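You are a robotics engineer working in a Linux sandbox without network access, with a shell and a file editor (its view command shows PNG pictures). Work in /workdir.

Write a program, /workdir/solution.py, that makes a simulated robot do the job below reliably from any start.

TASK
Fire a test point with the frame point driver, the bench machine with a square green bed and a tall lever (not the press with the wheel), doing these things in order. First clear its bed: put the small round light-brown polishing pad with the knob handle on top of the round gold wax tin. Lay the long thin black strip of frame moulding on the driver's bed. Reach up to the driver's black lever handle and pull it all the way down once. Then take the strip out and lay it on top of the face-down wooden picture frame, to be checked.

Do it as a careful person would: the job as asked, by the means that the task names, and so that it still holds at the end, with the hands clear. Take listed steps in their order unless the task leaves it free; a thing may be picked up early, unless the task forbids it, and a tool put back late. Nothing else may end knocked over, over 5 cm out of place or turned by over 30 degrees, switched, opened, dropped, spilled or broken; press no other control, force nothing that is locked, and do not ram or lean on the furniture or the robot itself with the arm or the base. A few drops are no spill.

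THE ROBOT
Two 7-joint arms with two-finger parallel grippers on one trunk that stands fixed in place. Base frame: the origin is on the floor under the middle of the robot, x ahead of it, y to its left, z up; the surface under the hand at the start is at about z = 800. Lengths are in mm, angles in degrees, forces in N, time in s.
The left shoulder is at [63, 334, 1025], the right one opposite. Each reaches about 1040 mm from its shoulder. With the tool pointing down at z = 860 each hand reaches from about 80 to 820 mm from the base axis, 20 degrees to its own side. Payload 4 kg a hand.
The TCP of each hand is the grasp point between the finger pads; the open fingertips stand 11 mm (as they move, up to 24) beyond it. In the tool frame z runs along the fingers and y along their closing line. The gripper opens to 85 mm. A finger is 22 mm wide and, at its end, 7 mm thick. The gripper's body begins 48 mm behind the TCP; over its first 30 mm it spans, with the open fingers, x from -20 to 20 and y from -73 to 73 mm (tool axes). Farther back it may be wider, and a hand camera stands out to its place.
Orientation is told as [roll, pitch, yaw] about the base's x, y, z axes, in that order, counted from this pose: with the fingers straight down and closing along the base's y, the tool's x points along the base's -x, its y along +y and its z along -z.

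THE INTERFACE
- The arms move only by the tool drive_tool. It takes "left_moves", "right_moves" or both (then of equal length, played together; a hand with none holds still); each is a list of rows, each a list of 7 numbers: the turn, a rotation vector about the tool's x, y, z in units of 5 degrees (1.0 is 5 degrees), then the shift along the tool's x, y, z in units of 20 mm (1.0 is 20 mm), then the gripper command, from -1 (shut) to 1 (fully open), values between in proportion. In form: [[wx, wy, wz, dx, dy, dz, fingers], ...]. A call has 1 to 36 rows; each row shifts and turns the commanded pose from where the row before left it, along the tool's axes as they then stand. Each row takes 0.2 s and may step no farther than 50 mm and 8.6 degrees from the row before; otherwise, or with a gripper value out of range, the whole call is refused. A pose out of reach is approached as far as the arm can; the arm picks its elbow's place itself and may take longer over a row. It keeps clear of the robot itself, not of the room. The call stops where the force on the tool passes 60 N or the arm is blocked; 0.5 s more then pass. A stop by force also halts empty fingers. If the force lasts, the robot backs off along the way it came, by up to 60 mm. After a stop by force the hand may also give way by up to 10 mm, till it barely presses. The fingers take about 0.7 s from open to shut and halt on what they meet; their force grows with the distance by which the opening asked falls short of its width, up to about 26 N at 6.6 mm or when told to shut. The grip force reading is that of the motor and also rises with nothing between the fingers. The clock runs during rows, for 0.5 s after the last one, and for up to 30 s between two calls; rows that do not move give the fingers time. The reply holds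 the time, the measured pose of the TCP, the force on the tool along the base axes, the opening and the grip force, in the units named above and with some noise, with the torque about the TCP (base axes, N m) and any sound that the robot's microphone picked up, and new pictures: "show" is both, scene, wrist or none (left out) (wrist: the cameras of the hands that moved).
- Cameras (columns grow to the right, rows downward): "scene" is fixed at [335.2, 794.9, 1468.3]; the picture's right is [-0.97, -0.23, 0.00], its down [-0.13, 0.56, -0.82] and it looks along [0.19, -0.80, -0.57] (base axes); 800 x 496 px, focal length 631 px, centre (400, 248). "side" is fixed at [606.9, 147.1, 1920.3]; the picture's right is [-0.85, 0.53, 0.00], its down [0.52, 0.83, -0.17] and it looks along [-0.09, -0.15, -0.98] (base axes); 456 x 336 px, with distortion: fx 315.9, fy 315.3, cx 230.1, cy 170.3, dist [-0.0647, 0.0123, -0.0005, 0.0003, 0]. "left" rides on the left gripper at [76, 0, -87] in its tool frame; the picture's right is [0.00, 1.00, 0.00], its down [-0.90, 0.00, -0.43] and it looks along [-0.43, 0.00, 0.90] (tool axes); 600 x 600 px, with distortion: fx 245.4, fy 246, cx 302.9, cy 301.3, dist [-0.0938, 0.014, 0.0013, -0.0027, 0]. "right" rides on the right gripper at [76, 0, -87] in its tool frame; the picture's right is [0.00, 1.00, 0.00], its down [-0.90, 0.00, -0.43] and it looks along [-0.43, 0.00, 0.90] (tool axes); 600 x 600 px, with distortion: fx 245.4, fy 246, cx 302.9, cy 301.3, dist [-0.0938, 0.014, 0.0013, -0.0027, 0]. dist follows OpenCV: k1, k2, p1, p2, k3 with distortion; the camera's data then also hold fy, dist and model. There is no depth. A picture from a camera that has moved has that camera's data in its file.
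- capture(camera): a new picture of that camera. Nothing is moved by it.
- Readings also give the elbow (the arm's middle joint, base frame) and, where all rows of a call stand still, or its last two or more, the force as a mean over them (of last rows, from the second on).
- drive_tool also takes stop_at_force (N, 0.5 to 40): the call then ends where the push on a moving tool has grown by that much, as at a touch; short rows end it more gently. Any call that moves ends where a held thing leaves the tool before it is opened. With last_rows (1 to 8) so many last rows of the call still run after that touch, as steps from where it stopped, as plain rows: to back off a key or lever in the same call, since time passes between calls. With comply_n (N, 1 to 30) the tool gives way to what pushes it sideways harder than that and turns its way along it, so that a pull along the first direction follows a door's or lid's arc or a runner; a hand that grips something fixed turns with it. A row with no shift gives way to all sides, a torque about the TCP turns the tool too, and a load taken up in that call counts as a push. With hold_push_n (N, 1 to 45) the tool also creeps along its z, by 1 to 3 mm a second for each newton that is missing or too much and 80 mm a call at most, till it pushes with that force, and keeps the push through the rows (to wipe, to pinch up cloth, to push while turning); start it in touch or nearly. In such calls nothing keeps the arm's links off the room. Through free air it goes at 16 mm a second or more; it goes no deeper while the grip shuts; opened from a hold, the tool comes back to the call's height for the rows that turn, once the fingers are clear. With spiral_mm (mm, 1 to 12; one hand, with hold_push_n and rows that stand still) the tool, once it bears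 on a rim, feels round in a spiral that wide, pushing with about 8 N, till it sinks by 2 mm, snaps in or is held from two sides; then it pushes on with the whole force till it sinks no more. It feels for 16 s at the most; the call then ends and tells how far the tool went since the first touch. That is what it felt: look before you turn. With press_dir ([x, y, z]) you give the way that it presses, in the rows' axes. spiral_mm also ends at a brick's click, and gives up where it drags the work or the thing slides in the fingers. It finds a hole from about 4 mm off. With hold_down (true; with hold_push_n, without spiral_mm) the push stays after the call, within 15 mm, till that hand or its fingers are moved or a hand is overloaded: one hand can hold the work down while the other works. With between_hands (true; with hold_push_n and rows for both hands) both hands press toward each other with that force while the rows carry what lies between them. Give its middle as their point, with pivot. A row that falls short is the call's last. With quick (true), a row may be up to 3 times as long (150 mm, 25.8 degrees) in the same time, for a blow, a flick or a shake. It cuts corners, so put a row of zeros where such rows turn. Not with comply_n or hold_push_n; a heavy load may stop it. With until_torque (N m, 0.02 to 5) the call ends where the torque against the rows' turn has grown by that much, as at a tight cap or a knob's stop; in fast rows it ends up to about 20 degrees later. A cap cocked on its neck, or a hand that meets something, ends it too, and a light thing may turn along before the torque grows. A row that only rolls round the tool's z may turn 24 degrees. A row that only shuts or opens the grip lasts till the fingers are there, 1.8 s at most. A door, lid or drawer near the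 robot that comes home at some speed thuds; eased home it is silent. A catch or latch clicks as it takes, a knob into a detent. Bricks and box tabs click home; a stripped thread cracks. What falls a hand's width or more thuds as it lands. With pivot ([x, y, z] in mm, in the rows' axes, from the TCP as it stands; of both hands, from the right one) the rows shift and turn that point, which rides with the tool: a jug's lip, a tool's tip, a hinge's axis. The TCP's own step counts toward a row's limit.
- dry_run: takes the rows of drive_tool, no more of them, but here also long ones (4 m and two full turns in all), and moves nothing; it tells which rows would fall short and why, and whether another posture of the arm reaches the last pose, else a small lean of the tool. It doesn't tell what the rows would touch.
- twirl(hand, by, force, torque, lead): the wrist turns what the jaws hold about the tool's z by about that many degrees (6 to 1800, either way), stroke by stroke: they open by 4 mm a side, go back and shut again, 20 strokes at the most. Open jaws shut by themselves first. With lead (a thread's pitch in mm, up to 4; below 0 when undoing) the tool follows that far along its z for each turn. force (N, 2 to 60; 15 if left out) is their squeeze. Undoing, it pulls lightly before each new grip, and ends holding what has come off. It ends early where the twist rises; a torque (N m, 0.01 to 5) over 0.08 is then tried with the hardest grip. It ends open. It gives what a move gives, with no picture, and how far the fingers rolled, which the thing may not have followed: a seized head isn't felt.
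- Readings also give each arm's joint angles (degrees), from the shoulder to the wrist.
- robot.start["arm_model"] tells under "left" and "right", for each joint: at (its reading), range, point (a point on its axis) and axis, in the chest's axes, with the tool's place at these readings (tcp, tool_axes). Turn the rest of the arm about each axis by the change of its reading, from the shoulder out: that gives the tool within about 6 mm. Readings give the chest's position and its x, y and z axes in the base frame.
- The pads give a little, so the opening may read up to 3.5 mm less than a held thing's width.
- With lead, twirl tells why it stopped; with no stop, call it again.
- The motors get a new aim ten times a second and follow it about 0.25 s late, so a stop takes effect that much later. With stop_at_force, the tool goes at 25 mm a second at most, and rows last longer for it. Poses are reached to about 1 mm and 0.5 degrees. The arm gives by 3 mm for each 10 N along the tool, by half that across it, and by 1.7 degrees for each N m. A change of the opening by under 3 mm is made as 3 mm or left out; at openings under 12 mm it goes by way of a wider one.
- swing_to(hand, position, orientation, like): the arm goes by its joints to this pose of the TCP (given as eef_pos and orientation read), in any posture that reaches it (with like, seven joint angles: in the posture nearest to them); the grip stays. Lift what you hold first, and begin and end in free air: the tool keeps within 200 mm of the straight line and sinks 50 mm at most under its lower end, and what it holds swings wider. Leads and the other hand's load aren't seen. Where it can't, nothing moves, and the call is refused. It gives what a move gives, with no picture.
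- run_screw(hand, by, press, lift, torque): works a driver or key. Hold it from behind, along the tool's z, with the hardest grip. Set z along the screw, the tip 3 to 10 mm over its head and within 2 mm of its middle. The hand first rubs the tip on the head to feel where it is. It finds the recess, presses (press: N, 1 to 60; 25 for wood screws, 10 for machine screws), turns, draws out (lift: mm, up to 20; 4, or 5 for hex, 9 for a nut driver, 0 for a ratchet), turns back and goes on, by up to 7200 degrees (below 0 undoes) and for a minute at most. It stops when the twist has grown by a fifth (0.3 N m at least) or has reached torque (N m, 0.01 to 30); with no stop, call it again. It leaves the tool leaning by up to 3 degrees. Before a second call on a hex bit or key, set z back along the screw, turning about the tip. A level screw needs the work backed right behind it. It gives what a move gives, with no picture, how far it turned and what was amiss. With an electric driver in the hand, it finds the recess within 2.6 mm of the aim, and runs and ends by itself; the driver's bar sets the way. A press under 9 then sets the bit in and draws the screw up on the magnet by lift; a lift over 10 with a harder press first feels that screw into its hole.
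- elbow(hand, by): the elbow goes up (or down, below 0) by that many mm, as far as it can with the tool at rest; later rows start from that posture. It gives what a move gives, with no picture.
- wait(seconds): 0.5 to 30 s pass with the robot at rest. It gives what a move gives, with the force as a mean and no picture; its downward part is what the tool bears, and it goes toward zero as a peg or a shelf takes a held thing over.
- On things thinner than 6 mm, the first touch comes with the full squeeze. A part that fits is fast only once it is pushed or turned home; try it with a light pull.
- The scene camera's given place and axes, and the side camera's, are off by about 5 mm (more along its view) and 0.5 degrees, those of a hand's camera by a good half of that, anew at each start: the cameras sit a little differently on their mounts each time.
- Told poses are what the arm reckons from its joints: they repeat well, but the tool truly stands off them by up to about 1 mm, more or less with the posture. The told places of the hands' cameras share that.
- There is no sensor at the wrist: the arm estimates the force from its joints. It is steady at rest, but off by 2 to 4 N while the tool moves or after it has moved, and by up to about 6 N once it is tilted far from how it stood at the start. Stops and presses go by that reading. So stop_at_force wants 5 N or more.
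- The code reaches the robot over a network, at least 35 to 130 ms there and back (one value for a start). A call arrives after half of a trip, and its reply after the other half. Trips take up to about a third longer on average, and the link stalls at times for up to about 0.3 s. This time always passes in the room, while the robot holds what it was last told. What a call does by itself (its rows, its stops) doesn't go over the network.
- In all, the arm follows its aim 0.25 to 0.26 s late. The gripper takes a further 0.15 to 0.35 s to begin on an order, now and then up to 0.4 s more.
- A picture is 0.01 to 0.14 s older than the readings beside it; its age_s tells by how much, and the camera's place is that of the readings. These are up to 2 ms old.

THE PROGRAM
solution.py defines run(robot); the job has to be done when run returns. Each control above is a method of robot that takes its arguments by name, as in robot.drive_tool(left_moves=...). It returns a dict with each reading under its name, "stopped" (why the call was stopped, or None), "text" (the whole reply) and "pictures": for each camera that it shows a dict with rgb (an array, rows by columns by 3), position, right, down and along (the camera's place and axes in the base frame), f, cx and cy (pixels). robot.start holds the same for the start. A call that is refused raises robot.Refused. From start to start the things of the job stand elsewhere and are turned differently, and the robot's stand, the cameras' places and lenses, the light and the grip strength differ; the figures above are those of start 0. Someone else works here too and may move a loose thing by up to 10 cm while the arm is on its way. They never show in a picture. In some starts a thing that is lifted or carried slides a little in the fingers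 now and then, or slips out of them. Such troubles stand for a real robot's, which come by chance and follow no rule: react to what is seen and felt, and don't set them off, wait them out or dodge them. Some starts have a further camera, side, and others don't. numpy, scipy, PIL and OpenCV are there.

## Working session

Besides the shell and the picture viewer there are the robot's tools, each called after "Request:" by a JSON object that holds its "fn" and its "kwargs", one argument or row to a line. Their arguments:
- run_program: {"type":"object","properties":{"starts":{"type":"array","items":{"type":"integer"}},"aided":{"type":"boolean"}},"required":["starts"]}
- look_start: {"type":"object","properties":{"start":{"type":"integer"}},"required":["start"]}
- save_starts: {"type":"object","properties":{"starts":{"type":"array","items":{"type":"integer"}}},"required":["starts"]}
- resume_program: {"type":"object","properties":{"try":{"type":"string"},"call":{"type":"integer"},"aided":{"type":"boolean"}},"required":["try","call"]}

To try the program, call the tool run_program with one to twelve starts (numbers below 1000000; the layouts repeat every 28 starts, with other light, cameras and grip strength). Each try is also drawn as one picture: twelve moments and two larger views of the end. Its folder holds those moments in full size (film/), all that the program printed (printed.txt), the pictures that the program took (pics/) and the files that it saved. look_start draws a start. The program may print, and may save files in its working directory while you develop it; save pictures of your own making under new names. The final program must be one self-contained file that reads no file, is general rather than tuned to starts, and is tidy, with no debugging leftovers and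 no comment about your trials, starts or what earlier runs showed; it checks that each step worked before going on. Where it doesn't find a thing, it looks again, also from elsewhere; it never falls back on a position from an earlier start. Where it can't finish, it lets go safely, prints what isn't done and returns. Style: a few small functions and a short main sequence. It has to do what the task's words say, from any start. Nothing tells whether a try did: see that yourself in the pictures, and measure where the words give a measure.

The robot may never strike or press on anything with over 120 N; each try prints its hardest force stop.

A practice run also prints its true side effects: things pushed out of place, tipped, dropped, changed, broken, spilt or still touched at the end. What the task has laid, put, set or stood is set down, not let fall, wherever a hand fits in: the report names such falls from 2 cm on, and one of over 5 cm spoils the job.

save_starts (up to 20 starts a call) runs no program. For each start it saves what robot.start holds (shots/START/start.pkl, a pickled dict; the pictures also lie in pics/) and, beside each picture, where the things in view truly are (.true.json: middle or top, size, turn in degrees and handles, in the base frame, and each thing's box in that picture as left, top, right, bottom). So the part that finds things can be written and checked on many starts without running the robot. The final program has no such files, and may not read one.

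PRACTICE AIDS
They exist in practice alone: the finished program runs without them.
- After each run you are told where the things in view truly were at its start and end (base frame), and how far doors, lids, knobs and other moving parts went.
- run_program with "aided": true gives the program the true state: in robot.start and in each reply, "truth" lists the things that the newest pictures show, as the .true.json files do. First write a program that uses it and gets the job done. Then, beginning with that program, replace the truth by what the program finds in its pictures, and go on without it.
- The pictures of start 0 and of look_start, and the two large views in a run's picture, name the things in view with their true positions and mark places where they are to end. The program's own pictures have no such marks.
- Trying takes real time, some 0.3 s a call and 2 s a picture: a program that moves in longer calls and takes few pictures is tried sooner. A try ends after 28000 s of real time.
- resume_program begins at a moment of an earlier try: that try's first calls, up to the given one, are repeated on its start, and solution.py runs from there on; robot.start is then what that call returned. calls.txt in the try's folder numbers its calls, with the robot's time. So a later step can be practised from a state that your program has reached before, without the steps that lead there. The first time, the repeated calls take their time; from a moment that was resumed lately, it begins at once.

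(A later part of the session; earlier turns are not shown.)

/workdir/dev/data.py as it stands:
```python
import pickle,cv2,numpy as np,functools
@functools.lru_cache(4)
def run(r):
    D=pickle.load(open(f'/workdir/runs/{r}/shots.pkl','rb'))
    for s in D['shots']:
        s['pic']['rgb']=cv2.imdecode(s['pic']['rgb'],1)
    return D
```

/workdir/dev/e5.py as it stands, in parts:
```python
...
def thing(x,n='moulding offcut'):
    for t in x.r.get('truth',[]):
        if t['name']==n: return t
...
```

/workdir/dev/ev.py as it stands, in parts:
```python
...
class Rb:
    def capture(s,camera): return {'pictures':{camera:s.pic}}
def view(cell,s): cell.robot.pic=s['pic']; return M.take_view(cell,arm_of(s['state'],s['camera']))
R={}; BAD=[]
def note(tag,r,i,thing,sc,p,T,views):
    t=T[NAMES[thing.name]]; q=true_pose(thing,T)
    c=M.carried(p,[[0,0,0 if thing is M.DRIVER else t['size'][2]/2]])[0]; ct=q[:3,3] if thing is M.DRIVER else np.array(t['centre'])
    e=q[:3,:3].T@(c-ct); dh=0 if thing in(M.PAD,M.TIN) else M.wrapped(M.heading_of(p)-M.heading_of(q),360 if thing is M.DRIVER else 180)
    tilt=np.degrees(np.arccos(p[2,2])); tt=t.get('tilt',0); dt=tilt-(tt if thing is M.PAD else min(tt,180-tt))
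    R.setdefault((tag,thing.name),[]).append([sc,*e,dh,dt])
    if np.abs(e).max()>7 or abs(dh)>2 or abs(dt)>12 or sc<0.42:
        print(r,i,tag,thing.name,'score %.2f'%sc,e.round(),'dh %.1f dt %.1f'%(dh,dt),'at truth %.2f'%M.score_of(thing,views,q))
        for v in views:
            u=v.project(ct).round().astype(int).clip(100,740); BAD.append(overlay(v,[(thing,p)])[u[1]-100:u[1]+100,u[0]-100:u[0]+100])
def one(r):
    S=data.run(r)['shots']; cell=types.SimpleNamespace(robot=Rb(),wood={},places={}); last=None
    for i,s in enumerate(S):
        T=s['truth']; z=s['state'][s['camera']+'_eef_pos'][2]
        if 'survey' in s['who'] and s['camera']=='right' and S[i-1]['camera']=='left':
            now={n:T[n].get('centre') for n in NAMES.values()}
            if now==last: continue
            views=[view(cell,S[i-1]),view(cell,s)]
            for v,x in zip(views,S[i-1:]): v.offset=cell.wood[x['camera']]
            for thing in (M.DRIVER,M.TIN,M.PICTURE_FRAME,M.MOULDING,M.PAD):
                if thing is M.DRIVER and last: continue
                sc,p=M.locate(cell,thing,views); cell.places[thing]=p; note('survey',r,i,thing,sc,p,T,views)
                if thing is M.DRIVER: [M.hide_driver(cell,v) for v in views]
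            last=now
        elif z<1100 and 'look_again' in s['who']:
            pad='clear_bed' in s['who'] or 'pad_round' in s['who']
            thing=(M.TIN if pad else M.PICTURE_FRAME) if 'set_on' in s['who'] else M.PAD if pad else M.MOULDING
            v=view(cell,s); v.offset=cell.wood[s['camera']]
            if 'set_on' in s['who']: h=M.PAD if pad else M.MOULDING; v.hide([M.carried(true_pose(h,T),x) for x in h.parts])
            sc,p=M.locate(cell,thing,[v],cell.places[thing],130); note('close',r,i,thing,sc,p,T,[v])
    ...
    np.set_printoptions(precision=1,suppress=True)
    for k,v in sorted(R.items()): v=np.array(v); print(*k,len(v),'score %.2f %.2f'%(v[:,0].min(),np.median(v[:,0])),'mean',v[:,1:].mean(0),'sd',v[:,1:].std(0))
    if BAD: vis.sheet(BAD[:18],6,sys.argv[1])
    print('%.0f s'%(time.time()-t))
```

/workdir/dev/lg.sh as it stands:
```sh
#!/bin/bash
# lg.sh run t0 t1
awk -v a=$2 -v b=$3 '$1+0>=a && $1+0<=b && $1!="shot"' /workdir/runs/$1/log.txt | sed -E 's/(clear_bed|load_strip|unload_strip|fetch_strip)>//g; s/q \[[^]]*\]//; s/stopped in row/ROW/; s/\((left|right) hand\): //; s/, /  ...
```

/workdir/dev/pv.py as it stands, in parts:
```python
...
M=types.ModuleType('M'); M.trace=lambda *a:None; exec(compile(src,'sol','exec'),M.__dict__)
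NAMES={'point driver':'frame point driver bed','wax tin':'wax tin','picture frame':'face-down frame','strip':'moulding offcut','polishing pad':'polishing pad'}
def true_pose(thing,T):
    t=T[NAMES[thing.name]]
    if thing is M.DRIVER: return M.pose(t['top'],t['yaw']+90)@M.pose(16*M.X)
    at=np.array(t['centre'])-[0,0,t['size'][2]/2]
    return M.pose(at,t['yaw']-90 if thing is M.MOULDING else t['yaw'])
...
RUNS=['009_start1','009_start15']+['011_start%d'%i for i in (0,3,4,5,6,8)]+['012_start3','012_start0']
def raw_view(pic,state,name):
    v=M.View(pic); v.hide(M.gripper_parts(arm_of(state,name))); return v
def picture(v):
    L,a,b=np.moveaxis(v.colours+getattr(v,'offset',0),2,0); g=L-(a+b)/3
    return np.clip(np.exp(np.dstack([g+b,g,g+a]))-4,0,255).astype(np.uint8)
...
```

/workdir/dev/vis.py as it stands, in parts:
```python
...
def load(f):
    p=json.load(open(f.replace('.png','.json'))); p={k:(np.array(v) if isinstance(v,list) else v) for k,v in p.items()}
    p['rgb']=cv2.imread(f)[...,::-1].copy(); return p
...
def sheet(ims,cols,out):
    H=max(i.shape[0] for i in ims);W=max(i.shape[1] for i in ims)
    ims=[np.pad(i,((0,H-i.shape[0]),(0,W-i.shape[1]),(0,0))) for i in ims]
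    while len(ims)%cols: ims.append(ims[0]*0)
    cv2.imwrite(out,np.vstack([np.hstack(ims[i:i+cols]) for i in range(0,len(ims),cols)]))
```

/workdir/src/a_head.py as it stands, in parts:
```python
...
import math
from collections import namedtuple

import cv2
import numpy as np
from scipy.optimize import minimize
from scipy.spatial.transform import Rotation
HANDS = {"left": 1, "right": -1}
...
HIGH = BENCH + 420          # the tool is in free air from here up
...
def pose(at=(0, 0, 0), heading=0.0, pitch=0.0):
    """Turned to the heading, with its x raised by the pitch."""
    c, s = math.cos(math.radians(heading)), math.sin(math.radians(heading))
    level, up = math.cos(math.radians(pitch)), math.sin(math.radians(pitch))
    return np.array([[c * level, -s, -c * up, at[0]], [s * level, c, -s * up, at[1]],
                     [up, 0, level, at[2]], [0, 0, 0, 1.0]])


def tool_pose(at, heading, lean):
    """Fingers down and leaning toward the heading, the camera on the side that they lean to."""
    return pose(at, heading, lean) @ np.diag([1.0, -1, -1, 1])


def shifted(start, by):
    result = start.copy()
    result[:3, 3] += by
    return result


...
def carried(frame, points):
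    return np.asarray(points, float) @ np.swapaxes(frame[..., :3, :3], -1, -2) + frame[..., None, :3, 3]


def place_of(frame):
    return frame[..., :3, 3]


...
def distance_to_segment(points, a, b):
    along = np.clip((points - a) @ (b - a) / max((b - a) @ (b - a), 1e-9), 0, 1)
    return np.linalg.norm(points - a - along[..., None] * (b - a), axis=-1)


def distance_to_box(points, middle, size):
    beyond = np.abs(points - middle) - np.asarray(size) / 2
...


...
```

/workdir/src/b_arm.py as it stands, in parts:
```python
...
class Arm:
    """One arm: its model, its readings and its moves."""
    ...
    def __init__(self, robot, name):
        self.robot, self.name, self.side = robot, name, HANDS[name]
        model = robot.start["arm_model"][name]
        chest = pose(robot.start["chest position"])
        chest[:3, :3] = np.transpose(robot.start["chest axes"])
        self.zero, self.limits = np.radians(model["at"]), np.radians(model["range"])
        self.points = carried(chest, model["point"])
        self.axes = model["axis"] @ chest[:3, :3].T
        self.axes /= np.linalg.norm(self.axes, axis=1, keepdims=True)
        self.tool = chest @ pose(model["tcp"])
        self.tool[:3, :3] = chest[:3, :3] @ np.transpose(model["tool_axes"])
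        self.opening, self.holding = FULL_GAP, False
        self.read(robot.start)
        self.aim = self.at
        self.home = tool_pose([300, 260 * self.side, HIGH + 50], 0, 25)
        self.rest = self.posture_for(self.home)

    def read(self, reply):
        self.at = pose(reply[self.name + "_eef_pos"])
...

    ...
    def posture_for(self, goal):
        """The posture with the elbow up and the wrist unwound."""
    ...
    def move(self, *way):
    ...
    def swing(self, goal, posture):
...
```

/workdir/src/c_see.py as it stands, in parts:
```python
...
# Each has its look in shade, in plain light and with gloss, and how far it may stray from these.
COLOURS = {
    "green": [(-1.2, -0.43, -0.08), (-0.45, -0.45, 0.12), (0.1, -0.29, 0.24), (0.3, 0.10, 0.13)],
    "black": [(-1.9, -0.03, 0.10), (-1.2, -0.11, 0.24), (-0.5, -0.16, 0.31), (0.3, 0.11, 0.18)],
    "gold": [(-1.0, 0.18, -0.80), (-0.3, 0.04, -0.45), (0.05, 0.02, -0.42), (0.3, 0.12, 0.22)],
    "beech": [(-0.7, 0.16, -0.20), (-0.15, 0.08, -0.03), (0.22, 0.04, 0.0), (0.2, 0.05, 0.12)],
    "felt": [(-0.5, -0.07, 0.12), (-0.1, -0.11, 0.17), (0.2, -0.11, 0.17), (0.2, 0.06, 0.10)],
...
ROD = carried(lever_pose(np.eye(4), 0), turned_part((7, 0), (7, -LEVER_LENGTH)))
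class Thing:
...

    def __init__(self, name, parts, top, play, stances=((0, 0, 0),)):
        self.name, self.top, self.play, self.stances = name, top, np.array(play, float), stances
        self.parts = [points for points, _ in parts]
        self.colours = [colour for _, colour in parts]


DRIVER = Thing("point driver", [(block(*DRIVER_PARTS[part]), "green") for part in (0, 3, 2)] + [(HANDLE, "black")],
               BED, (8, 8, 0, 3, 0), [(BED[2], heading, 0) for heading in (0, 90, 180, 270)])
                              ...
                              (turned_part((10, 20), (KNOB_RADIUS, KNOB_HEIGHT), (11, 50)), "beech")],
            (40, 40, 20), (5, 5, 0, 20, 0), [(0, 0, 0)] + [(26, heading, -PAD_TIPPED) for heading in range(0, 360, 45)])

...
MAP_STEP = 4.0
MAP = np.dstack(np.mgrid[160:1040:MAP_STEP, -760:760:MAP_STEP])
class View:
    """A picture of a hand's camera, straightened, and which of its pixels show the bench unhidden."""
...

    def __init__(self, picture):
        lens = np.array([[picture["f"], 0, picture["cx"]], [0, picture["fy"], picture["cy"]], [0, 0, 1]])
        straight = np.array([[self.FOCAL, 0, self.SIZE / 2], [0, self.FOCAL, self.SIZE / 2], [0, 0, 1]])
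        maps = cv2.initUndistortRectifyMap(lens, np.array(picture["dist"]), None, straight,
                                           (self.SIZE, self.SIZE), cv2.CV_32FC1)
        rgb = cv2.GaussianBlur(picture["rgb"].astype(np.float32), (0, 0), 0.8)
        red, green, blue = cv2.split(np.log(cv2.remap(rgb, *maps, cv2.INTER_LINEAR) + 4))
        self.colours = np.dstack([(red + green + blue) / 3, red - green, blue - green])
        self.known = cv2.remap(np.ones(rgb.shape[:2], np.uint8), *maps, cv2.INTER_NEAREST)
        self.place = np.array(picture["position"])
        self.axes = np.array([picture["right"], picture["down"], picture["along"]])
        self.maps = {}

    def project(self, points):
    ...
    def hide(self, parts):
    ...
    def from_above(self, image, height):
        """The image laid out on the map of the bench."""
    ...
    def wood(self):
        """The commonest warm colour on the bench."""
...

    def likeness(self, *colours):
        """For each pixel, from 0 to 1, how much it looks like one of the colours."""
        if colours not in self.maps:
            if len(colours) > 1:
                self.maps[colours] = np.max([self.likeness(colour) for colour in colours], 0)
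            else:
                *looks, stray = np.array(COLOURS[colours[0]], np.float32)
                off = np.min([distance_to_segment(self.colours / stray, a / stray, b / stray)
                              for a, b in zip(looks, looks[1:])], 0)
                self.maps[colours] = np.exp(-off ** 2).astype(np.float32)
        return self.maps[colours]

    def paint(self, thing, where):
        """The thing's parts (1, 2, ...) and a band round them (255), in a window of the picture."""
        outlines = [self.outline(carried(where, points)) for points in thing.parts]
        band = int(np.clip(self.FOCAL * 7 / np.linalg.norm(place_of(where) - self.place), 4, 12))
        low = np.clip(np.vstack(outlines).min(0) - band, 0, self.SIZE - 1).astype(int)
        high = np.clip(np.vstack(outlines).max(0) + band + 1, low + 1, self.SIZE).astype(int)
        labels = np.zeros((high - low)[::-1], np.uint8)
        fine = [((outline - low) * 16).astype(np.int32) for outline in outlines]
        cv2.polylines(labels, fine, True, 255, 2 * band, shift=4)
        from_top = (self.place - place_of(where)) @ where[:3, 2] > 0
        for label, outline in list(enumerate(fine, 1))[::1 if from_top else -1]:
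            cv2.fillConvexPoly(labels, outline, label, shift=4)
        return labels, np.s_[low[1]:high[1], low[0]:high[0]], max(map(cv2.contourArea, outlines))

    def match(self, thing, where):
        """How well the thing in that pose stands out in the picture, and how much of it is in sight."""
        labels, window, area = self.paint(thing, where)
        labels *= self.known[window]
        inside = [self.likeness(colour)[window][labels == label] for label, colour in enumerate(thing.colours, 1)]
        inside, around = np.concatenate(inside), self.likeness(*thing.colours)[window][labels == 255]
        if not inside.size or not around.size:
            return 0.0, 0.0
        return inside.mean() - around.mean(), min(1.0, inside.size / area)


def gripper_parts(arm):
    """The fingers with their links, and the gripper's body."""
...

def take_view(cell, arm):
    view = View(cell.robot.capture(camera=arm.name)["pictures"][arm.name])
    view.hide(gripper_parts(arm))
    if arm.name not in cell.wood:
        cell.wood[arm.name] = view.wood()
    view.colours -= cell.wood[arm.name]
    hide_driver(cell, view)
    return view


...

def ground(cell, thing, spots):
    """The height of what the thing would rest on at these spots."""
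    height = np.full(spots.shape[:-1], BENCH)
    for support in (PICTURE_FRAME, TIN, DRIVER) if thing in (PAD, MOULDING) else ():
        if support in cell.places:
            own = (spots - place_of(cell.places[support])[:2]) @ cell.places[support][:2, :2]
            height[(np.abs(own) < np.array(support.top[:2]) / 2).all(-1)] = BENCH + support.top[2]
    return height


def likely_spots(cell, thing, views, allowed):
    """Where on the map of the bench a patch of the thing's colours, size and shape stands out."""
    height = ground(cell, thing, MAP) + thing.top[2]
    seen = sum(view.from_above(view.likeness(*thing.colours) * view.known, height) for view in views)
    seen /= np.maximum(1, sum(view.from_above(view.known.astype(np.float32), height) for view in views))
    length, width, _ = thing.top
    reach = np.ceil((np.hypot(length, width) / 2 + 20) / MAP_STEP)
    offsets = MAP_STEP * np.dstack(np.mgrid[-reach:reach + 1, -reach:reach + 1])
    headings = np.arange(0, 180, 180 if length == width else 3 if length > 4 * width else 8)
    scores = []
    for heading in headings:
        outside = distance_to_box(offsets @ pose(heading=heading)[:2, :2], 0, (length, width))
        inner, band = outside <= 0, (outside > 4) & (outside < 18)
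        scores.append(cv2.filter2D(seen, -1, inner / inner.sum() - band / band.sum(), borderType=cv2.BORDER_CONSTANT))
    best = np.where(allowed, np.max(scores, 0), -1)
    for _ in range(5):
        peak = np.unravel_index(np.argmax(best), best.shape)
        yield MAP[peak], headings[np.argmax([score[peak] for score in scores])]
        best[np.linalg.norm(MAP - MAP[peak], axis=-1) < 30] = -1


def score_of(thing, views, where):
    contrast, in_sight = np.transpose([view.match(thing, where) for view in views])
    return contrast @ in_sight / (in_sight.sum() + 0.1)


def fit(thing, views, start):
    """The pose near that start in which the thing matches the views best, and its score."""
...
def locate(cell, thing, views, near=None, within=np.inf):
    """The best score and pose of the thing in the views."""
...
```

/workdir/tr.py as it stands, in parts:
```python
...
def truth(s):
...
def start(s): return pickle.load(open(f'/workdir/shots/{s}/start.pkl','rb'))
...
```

View /tmp/a.png

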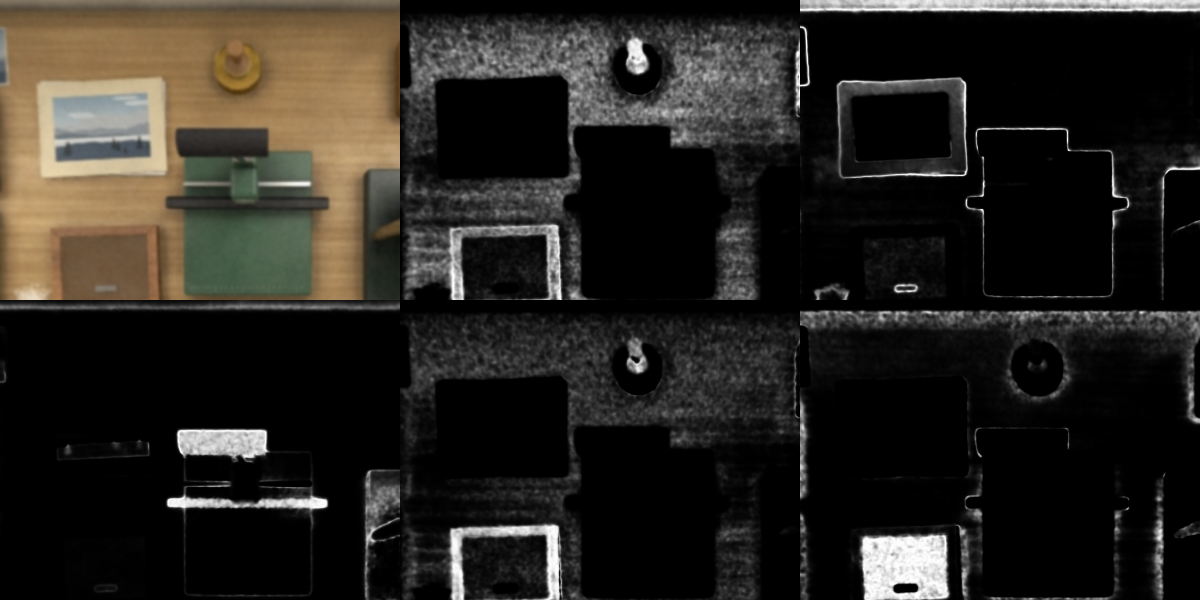

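```bash
cd /workdir/src; python3 - <<'EOF'
p='/workdir/src/c_see.py'; s=open(p).read()
def rep(a,b,new):
    global s
    s=s[:s.index(a)]+new+(s[s.index(b):] if b else '')
s=s.replace('''COLOURS = {
''','''COLOURS = {
    "wood": [(-0.6, 0.07, -0.14), (-0.15, 0.015, -0.02), (0.2, -0.03, 0.05), (0.2, 0.05, 0.11)],
''')
rep('    def likeness','    def paint','''    def nearness(self, colour):
        *looks, stray = np.array(COLOURS[colour], np.float32)
        off = [distance_to_segment(self.colours / stray, a / stray, b / stray) for a, b in zip(looks, looks[1:])]
        return np.exp(-2.5 * np.min(off, 0) ** 2).astype(np.float32)

    def likeness(self, colour):
        """For each pixel, from 0 to 1, how much it looks like that colour rather than like the bench."""
        if not self.maps:
            self.maps["wood"] = self.nearness("wood")
        if colour not in self.maps:
            near = self.nearness(colour)
            self.maps[colour] = near / (near + self.maps["wood"] + 0.06)
        return self.maps[colour]

''')
s=s.replace("self.likeness(*thing.colours)[window][labels == 255]","self.likeness(thing.colours[thing.main])[window][labels == 255]")
s=s.replace("def __init__(self, name, parts, top, play, stances=((0, 0, 0),)):","def __init__(self, name, parts, top, play, stances=((0, 0, 0),), main=0):").replace("        self.parts = [points","        self.main = main\n        self.parts = [points")
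s=s.replace("for heading in range(0, 360, 45)])","for heading in range(0, 360, 45)], 1)")
rep("    seen = sum(view.from_above","def score_of",'''    seen = [[view.from_above(view.likeness(colour) * view.known, height) for colour in set(thing.colours)]
            for view in views]
    seen = sum(cv2.morphologyEx(layer, cv2.MORPH_OPEN, np.ones((3, 3))) for layers in seen for layer in layers)
    seen /= np.maximum(1, sum(view.from_above(view.known.astype(np.float32), height) for view in views))
    length, width, _ = thing.top
    reach = np.ceil((np.hypot(length, width) / 2 + 20) / MAP_STEP)
    offsets = MAP_STEP * np.dstack(np.mgrid[-reach:reach + 1, -reach:reach + 1])
    headings = np.arange(0, 180, 90 if length == width else 3 if length > 4 * width else 8)
    scores = []
    for heading in headings:
        own = offsets @ pose(heading=heading)[:2, :2]
        outside = distance_to_box(own, 0, (length, width))
        band = (outside > 4) & (outside < 18)
        inner, *sides = [cv2.filter2D(seen, -1, area / area.sum(), borderType=cv2.BORDER_CONSTANT)
                         for area in (outside <= 0, band & (own[..., 1] > 0), band & (own[..., 1] < 0))]
        scores.append(inner - np.maximum(*sides))
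    best = np.where(allowed, np.max(scores, 0), -1)
    for _ in range(6):
        peak = np.unravel_index(np.argmax(best), best.shape)
        yield MAP[peak], headings[np.argmax([score[peak] for score in scores])]
        best[np.linalg.norm(MAP - MAP[peak], axis=-1) < 20 + length / 4] = -1


''')
open(p,'w').write(s)
EOF
cd ../dev; python3 - <<'EOF'
s=open('ev.py').read()
s=s.replace("if np.abs(e).max()>7 or abs(dh)>2 or abs(dt)>12 or sc<0.42:","if (np.abs(e)*[.5 if thing is M.MOULDING else 1,1,1]).max()>9 or abs(dh)>3.5 or abs(dt)>12 or sc<0.3:\n        R[tag,thing.name].pop(); cell_fix.append(q)")
s=s.replace("R={}; BAD=[]","R={}; BAD=[]; cell_fix=[]").replace("'at truth %.2f'","'tr %.2f'")
s=s.replace("sc,p=M.locate(cell,thing,views); cell.places[thing]=p; note('survey',r,i,thing,sc,p,T,views)","""if last and thing is not M.DRIVER and last[NAMES[thing.name]]==now[NAMES[thing.name]] and not (thing in(M.TIN,M.PICTURE_FRAME) and i==len(S)-1): continue
                sc,p=M.locate(cell,thing,views); cell_fix.clear(); note('survey',r,i,thing,sc,p,T,views); cell.places[thing]=(cell_fix+[p])[0]""")
s=s.replace("for k,v in sorted(R.items()): v=np.array(v); print(*k,len(v),'score %.2f %.2f'%(v[:,0].min(),np.median(v[:,0])),'mean',v[:,1:].mean(0),'sd',v[:,1:].std(0))","pickle.dump((R,BAD),open(sys.argv[1],'wb'))").replace("    if BAD: vis.sheet(BAD[:18],6,sys.argv[1])\n    print('%.0f s'%(time.time()-t))\n","")
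open('ev.py','w').write(s)
open('evall.sh','w').write('''#!/bin/bash
cd /workdir/dev; export OMP_NUM_THREADS=1; A=(); B=(); i=0
for r in "$@"; do ((i++%2)) && A+=($r) || B+=($r); done
python3 ev.py /tmp/a.pkl ${A[@]} > /tmp/a.txt 2>&1 &  python3 ev.py /tmp/b.pkl ${B[@]} > /tmp/b.txt 2>&1; wait
cat /tmp/a.txt /tmp/b.txt | sed 's/_start/_/; s/polishing //; s/picture //' | cut -c1-110 | head -${N:-24}
python3 - <<'E'
import pickle,numpy as np,vis
(Ra,Ba),(Rb,Bb)=[pickle.load(open(f'/tmp/{x}.pkl','rb')) for x in 'ab']; np.set_printoptions(precision=1,suppress=True)
for k in sorted({*Ra,*Rb}):
    v=np.array(Ra.get(k,[])+Rb.get(k,[]))
    if len(v): print(*k,len(v),'score %.2f %.2f'%(v[:,0].min(),np.median(v[:,0])),'mean',v[:,1:5].mean(0),'sd',v[:,1:5].std(0))
if Ba+Bb: vis.sheet((Ba+Bb)[:18],6,'/tmp/a.png')
E
''')
EOF
chmod +x evall.sh; echo "009_start1 009_start15 011_start0 011_start3 012_start0 011_start4 011_start5 011_start6 011_start8 012_start3" > runs.txt; ./evall.sh $(cat runs.txt)
```

```text
009_15 1 survey pad score 0.85 [-408. -515.  -27.] dh 0.0 dt 105.0 tr 0.43
009_15 11 close wax tin score 0.26 [-0.  3.  0.] dh 0.0 dt 0.0 tr 0.25
009_15 13 survey pad score 0.85 [-453.  130.  -18.] dh 0.0 dt 105.0 tr 0.13
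011_3 13 survey pad score 0.45 [ 363. -102.  -18.] dh 0.0 dt 105.0 tr 0.32
011_3 38 close strip score 0.74 [  1.   2. -13.] dh -0.5 dt -2.6 tr 0.59
011_4 1 survey point driver score 0.69 [10.  3.  0.] dh -0.1 dt 0.0 tr 0.62
011_4 1 survey wax tin score 0.67 [  0. -11.   0.] dh 0.0 dt 0.0 tr 0.31
011_4 13 survey pad score 0.40 [  5. -11.   0.] dh 0.0 dt 0.0 tr 0.21
011_4 29 survey wax tin score 0.42 [  1. -10.   0.] dh 0.0 dt 0.0 tr 0.20
011_6 1 survey pad score 0.77 [ 974. -625.  -27.] dh 0.0 dt 105.0 tr 0.50
011_6 9 survey pad score 0.77 [ 946. -640.  -27.] dh 0.0 dt 105.0 tr 0.39
011_6 13 survey pad score 0.77 [ 953. -626.  -27.] dh 0.0 dt 105.0 tr 0.39
011_6 21 survey pad score 0.77 [ 917. -300.  -18.] dh 0.0 dt 105.0 tr 0.41
012_3 20 survey pad score 0.45 [ 298. -105.   -5.] dh 0.0 dt 105.0 tr 0.32
012_3 29 survey pad score 0.43 [ 75. -46.  -8.] dh 0.0 dt 97.0 tr 0.38
012_3 35 close pad score 0.80 [26. 65. -8.] dh 0.0 dt 97.0 tr 0.44
012_3 37 survey pad score 0.41 [223. 254.  -5.] dh 0.0 dt 105.0 tr 0.27
012_3 41 close pad score 0.62 [ -7. 117.  -5.] dh 0.0 dt 105.0 tr 0.48
012_3 43 close pad score 0.66 [ -1. 108.  -5.] dh 0.0 dt 105.0 tr 0.41
012_3 45 survey pad score 0.84 [-174. -584.   -5.] dh 0.0 dt 105.0 tr 0.33
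012_3 54 survey pad score 0.84 [-446. -558.   -0.] dh 0.0 dt 0.0 tr 0.23
009_1 10 close wax tin score 0.26 [2. 2. 0.] dh 0.0 dt 0.0 tr 0.24
009_1 13 survey pad score 0.51 [148. -38. -18.] dh 0.0 dt 105.0 tr 0.42
009_1 15 close pad score 0.71 [-101. -128.  -18.] dh 0.0 dt 105.0 tr 0.61
close picture frame 16 score 0.47 0.67 mean [1.8 0.4 0.  0.3] sd [3.2 1.9 0.  1. ]
close polishing pad 26 score 0.52 0.69 mean [ 0.3  0.4 -0.1  0. ] sd [1.5 1.6 0.6 0. ]
close strip 21 score 0.58 0.77 mean [ 0.9  0.2 -2.3  0. ] sd [4.  2.3 2.6 0.3]
close wax tin 15 score 0.41 0.75 mean [ 1.1 -0.2  0.   0. ] sd [1.4 2.1 0.  0. ]
survey picture frame 19 score 0.46 0.60 mean [-2.9  1.2  0.  -0. ] sd [2.8 2.  0.  0.5]
survey point driver 9 score 0.67 0.70 mean [ 2.  0.  0. -0.] sd [1.2 3.  0.  0.6]
survey polishing pad 10 score 0.49 0.55 mean [ 1.3 -2.8 -0.3  0. ] sd [2.8 2.4 0.9 0. ]
survey strip 31 score 0.44 0.61 mean [1.2 1.8 1.1 0.1] sd [3.8 2.  3.7 0.4]
survey wax tin 17 score 0.42 0.67 mean [ 2.1 -3.5  0.   0. ] sd [2.6 1.1 0.  0. ]
```

View /tmp/a.png

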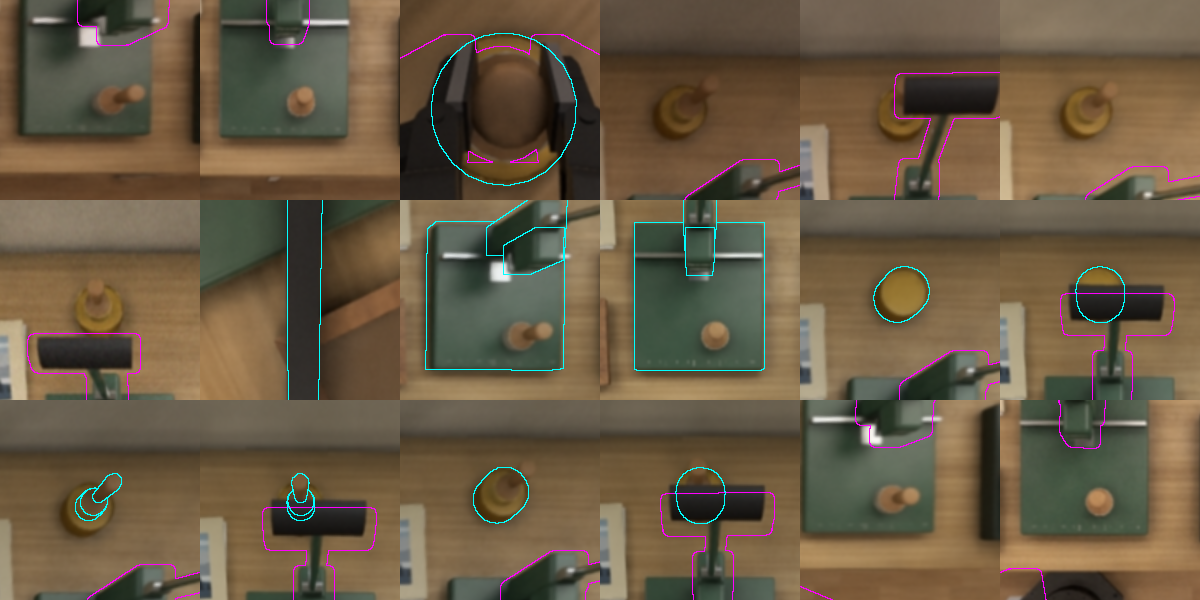

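```bash
cd /workdir/dev; python3 - <<'EOF'
from pv import *
E=[]
for n in range(40):
    st=tr.start(n); T=tr.truth(n)
    for h in ('left','right'):
        v=raw_view(st['pictures'][h],st,h); v.colours-=v.wood(); e=[]
        for t in (M.DRIVER,M.PICTURE_FRAME):
            q=true_pose(t,T); sc,p=M.fit(t,[v],q)
            if v.match(t,p)[1]>0.8 and sc>0.4: e.append((p-q)[:2,3])
        if e: E.append(np.mean(e,0))
        if n==4: print(h,np.round(e,1))
E=np.array(E); print(len(E),E.mean(0),E.std(0),np.percentile(np.linalg.norm(E,axis=1),[50,75,90,100]))
print(cv2.__version__, hasattr(cv2,'SIFT_create'))
for r in RUNS[:8]:
    S=data.run(r)['shots']; o=[]
    for s in S[:2]:
        v=raw_view(s['pic'],s['state'],s['camera']); v.colours-=v.wood(); q=true_pose(M.DRIVER,S[1]['truth']); o.append((M.fit(M.DRIVER,[v],q)[1]-q)[:2,3].round().tolist())
    print(r[4:],o,end='; ')
EOF
```

```text
left [[ -3.7 -14.6]]
right [[ 0.4 -7.3]
 [-5.7 -4.4]]
80 [-0.06305275 -1.68850202] [3.21534236 3.86341525] [ 3.90870964  5.76803316  7.89477528 15.09692876]
4.12.0 True
start1 [[0.0, -2.0], [3.0, 2.0]]; start15 [[3.0, 4.0], [2.0, -4.0]]; start0 [[1.0, -8.0], [0.0, -0.0]]; start3 [[-1.0, -0.0], [3.0, 3.0]]; start4 [[4.0, -3.0], [10.0, 2.0]]; start5 [[1.0, 2.0], [3.0, 3.0]]; start6 [[4.0, -1.0], [0.0, -0.0]]; start8 [[3.0, -3.0], [-2.0, 1.0]]; 
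```

```bash
cd /workdir/src; python3 - <<'EOF'
p='/workdir/src/c_see.py'; s=open(p).read()
def rep(a,b,new):
    global s
    s=s[:s.index(a)]+new+(s[s.index(b):] if b else '')
s=s.replace(", stances=((0, 0, 0),), main=0):",", stances=((0, 0, 0),)):").replace("        self.main = main\n","").replace("range(0, 360, 45)], 1)","range(0, 360, 45)])")
s=s.replace("""The thing's parts (1, 2, ...) and a band round them (255), in a window of the picture.""","""The thing's parts (1, 2, ...) and a band round each (101, 102, ...), in a window of the picture.""")
rep("        fine = [((outline","        return labels, np.s_","""        from_top = (self.place - place_of(where)) @ where[:3, 2] > 0
        fine = [(label, ((outline - low) * 16).astype(np.int32)) for label, outline in enumerate(outlines, 1)]
        for label, outline in fine[::1 if from_top else -1]:
            cv2.polylines(labels, [outline], True, 100 + label, 2 * band, shift=4)
        for label, outline in fine[::1 if from_top else -1]:
            cv2.fillConvexPoly(labels, outline, label, shift=4)
""")
rep("        inside = [self.likeness","        if not inside.size","""        inside, around = [np.concatenate([self.likeness(colour)[window][labels == label]
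                                          for label, colour in enumerate(thing.colours, first)]) for first in (1, 101)]
""")
s=s.replace("""    def __init__(self, picture):
        lens""","""    def __init__(self, picture, arm):
        lens""")
s=s.replace("""        self.place = np.array(picture["position"])
        self.axes = np.array([picture["right"], picture["down"], picture["along"]])
        self.maps = {}
""","""        self.told = np.array(picture["position"]), np.array([picture["right"], picture["down"], picture["along"]])
        self.maps = {}
        self.mount(arm.mount)
        self.hide(gripper_parts(arm))

    def mount(self, error):
        \"\"\"Corrects the camera's told place by a turn and a shift in its own axes.\"\"\"
        place, axes = self.told
        self.place, self.axes = place + error[3:] @ axes, Rotation.from_rotvec(error[:3]).as_matrix() @ axes

    def rays(self, pixels):
        own = np.c_[pixels - self.SIZE / 2, np.full(len(pixels), self.FOCAL)]
        return own / np.linalg.norm(own, axis=1, keepdims=True) @ self.axes

    def landmarks(self):
        grey = cv2.normalize(np.exp(self.colours[..., 0] / 2), None, 0, 255, cv2.NORM_MINMAX, cv2.CV_8U)
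        points, marks = cv2.SIFT_create(contrastThreshold=0.015).detectAndCompute(grey, cv2.erode(self.known, np.ones((9, 9))))
        return np.array([point.pt for point in points]), marks
""")
rep("def take_view","def ground",'''def mount_error(views):
    """How a camera really sits on its hand: so that rays to the same landmarks meet."""
    pairs = []
    for (a, (in_a, marks_a)), (b, (in_b, marks_b)) in combinations([(view, view.landmarks()) for view in views], 2):
        same = [best for best, second in cv2.BFMatcher().knnMatch(marks_a, marks_b, 2)
                if best.distance < 0.8 * second.distance]
        pairs.append((a, in_a[[match.queryIdx for match in same]], b, in_b[[match.trainIdx for match in same]]))

    def misses(error, scale):
        for view in views:
            view.mount(error)
        found = [error / [0.005, 0.005, 0.005, 3, 3, 3]]
        for a, in_a, b, in_b in pairs:
            normal = np.cross(b.place - a.place, a.rays(in_a))
            miss = View.FOCAL * np.sum(normal * b.rays(in_b), 1) / np.linalg.norm(normal, axis=1)
            found.append(miss / np.hypot(1, miss / scale))
        return np.concatenate(found)

    error = np.zeros(6)
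    for scale in (4.0, 1.0):
        error = least_squares(misses, error, x_scale="jac", args=(scale,)).x
    return error


def take_view(cell, arm):
    view = View(cell.robot.capture(camera=arm.name)["pictures"][arm.name], arm)
    view.colours -= arm.wood
    if DRIVER in cell.places:
        hide_driver(cell, view)
    return view


def hide_driver(cell, view):
    view.hide([carried(cell.places[DRIVER], part) for part in DRIVER.parts[1:] + [ROD]])


''')
open(p,'w').write(s)
p='/workdir/src/a_head.py'; s=open(p).read()
s=s.replace("from scipy.optimize import minimize","from scipy.optimize import least_squares, minimize").replace("from collections import namedtuple\n","from collections import namedtuple\nfrom itertools import combinations\n")
open(p,'w').write(s)
p='/workdir/src/b_arm.py'; s=open(p).read()
s=s.replace("        self.read(robot.start)\n","        self.mount, self.wood = np.zeros(6), np.zeros(3)    # its camera's error, and the bench's colour in it\n        self.read(robot.start)\n")
open(p,'w').write(s)
EOF
cat > ../dev/e7.py <<'EOF'

def real_run(robot):
    arms = [Arm(robot, name) for name in HANDS]
    for arm in arms: arm.move(shifted(arm.aim, max(0, HIGH - place_of(arm.aim)[2]) * Z))
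    for x, y, h, lean in ((300, 260, 0, 25), (520, 300, -80, 25), (600, 240, -30, 30), (400, 330, 40, 20)):
        for arm in arms:
            goal = tool_pose([x, y * arm.side, HIGH + 50], h * arm.side, lean); arm.swing(goal, arm.posture_for(goal))
        for arm in arms: robot.capture(camera=arm.name)
EOF
cat a_head.py b_arm.py z_dev.py ../dev/e7.py > ../solution.py
```

```text
(no output)
```

Request:
{"fn": "run_program", "kwargs": {
  "starts": [4,0,15,13],
  "aided": true
}}

```text
start 4: the program crashed; ended at 0 s after 0 calls; force stops 0; side effects: none; picture: runs/013_start4/film.png
truly, at the start (base frame, mm): polishing pad middle [460.0, -300.0, 847.0], turned 90.0 degrees; wax tin middle [830.0, -250.0, 808.0], turned 90.0 degrees; moulding offcut middle [648.0, 161.0, 808.0], turned 90.0 degrees; frame point driver bed top [519.0, -270.0, 822.0], turned -90.0 degrees; frame point driver lever middle [575.0, -270.0, 1050.0], turned to -0.0 degrees (shut 0.0, open 62.0); face-down frame middle [450.0, 0.0, 808.0], turned -88.0 degrees; bag sealer arm middle [524.0, 538.0, 959.0], turned to -0.0 degrees (shut 0.0, open 28.0); bag sealer power switch middle [450.0, 492.0, 870.0], turned to -7.0 degrees (shut -7.0, open 7.0); warped book middle [470.0, 280.0, 815.0], turned -90.0 degrees; bag sealer middle [530.0, 580.0, 847.0], turned -90.0 degrees; warped book middle [690.0, 280.0, 815.0], turned -86.0 degrees
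truly, at the end (base frame, mm): polishing pad middle [460.0, -300.0, 847.0], turned 90.0 degrees; wax tin middle [830.0, -250.0, 808.0], turned 90.0 degrees; moulding offcut middle [648.0, 161.0, 808.0], turned 90.0 degrees; frame point driver bed top [519.0, -270.0, 822.0], turned -90.0 degrees; frame point driver lever middle [575.0, -270.0, 1050.0], turned to -0.0 degrees (shut 0.0, open 62.0); face-down frame middle [450.0, 0.0, 808.0], turned -88.0 degrees; bag sealer arm middle [524.0, 538.0, 959.0], turned to -0.0 degrees (shut 0.0, open 28.0); bag sealer power switch middle [450.0, 492.0, 870.0], turned to -7.0 degrees (shut -7.0, open 7.0); warped book middle [470.0, 280.0, 815.0], turned -90.0 degrees; bag sealer middle [530.0, 580.0, 847.0], turned -90.0 degrees; warped book middle [690.0, 280.0, 815.0], turned -86.0 degrees
truly, parts that move: frame point driver lever turns from 0 (shut) to 62 (open) degrees: -0 at the start, -0 to -0 on the way, -0 at the end; bag sealer arm turns from 0 (shut) to 28 (open) degrees: -0 at the start, -0 to -0 on the way, -0 at the end; bag sealer power switch turns from -7 (shut) to 7 (open) degrees: -7 at the start, -7 to -7 on the way, -7 at the end
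Traceback (most recent call last):
  File "solution.py", line 267, in <module>
    real_run = run
               ^^^
NameError: name 'run' is not defined

start 0: the program crashed; ended at 0 s after 0 calls; force stops 0; side effects: none; picture: runs/013_start0/film.png
truly, at the start (base frame, mm): polishing pad middle [460.0, -150.0, 847.0], turned 90.0 degrees; wax tin middle [830.0, -100.0, 808.0], turned 90.0 degrees; moulding offcut middle [648.0, 311.0, 808.0], turned 90.0 degrees; frame point driver bed top [519.0, -120.0, 822.0], turned -90.0 degrees; frame point driver lever middle [575.0, -120.0, 1050.0], turned to -0.0 degrees (shut 0.0, open 62.0); face-down frame middle [450.0, 150.0, 808.0], turned -88.0 degrees
truly, at the end (base frame, mm): polishing pad middle [460.0, -150.0, 847.0], turned 90.0 degrees; wax tin middle [830.0, -100.0, 808.0], turned 90.0 degrees; moulding offcut middle [648.0, 311.0, 808.0], turned 90.0 degrees; frame point driver bed top [519.0, -120.0, 822.0], turned -90.0 degrees; frame point driver lever middle [575.0, -120.0, 1050.0], turned to -0.0 degrees (shut 0.0, open 62.0); face-down frame middle [450.0, 150.0, 808.0], turned -88.0 degrees
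truly, parts that move: frame point driver lever turns from 0 (shut) to 62 (open) degrees: -0 at the start, -0 to -0 on the way, -0 at the end
Traceback (most recent call last):
  File "solution.py", line 267, in <module>
    real_run = run
               ^^^
NameError: name 'run' is not defined

start 15: the program crashed; ended at 0 s after 0 calls; force stops 0; side effects: none; picture: runs/013_start15/film.png
truly, at the start (base frame, mm): polishing pad middle [510.0, -350.0, 847.0], turned 90.0 degrees; wax tin middle [880.0, -300.0, 808.0], turned 90.0 degrees; moulding offcut middle [698.0, 111.0, 808.0], turned 90.0 degrees; frame point driver bed top [569.0, -320.0, 822.0], turned -90.0 degrees; frame point driver lever middle [625.0, -320.0, 1050.0], turned to -0.0 degrees (shut 0.0, open 62.0); face-down frame middle [500.0, -50.0, 808.0], turned -88.0 degrees; bag sealer arm middle [574.0, 488.0, 959.0], turned to -0.0 degrees (shut 0.0, open 28.0); bag sealer power switch middle [500.0, 442.0, 870.0], turned to -7.0 degrees (shut -7.0, open 7.0); warped book middle [520.0, 230.0, 815.0], turned -90.0 degrees; bag sealer middle [580.0, 530.0, 847.0], turned -90.0 degrees
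truly, at the end (base frame, mm): polishing pad middle [510.0, -350.0, 847.0], turned 90.0 degrees; wax tin middle [880.0, -300.0, 808.0], turned 90.0 degrees; moulding offcut middle [698.0, 111.0, 808.0], turned 90.0 degrees; frame point driver bed top [569.0, -320.0, 822.0], turned -90.0 degrees; frame point driver lever middle [625.0, -320.0, 1050.0], turned to -0.0 degrees (shut 0.0, open 62.0); face-down frame middle [500.0, -50.0, 808.0], turned -88.0 degrees; bag sealer arm middle [574.0, 488.0, 959.0], turned to -0.0 degrees (shut 0.0, open 28.0); bag sealer power switch middle [500.0, 442.0, 870.0], turned to -7.0 degrees (shut -7.0, open 7.0); warped book middle [520.0, 230.0, 815.0], turned -90.0 degrees; bag sealer middle [580.0, 530.0, 847.0], turned -90.0 degrees
truly, parts that move: frame point driver lever turns from 0 (shut) to 62 (open) degrees: -0 at the start, -0 to -0 on the way, -0 at the end; bag sealer arm turns from 0 (shut) to 28 (open) degrees: -0 at the start, -0 to -0 on the way, -0 at the end; bag sealer power switch turns from -7 (shut) to 7 (open) degrees: -7 at the start, -7 to -7 on the way, -7 at the end
Traceback (most recent call last):
  File "solution.py", line 267, in <module>
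    real_run = run
               ^^^
NameError: name 'run' is not defined

start 13: the program crashed; ended at 0 s after 0 calls; force stops 0; side effects: none; picture: runs/013_start13/film.png
truly, at the start (base frame, mm): polishing pad middle [360.0, -250.0, 847.0], turned 90.0 degrees; wax tin middle [730.0, -200.0, 808.0], turned 90.0 degrees; moulding offcut middle [548.0, 211.0, 808.0], turned 90.0 degrees; frame point driver bed top [419.0, -220.0, 822.0], turned -90.0 degrees; frame point driver lever middle [475.0, -220.0, 1050.0], turned to -0.0 degrees (shut 0.0, open 62.0); face-down frame middle [350.0, 50.0, 808.0], turned -88.0 degrees; frame point driver ram middle [482.0, -220.0, 863.0], slid to -0.0 (shut 0.0, open 30.0)
truly, at the end (base frame, mm): polishing pad middle [360.0, -250.0, 847.0], turned 90.0 degrees; wax tin middle [730.0, -200.0, 808.0], turned 90.0 degrees; moulding offcut middle [548.0, 211.0, 808.0], turned 90.0 degrees; frame point driver bed top [419.0, -220.0, 822.0], turned -90.0 degrees; frame point driver lever middle [475.0, -220.0, 1050.0], turned to -0.0 degrees (shut 0.0, open 62.0); face-down frame middle [350.0, 50.0, 808.0], turned -88.0 degrees; frame point driver ram middle [482.0, -220.0, 863.0], slid to -0.0 (shut 0.0, open 30.0)
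truly, parts that move: frame point driver lever turns from 0 (shut) to 62 (open) degrees: -0 at the start, -0 to -0 on the way, -0 at the end; frame point driver ram slides from 0 (shut) to 30 (open) mm: -0 at the start, -0 to -0 on the way, -0 at the end
Traceback (most recent call last):
  File "solution.py", line 267, in <module>
    real_run = run
               ^^^
NameError: name 'run' is not defined
```

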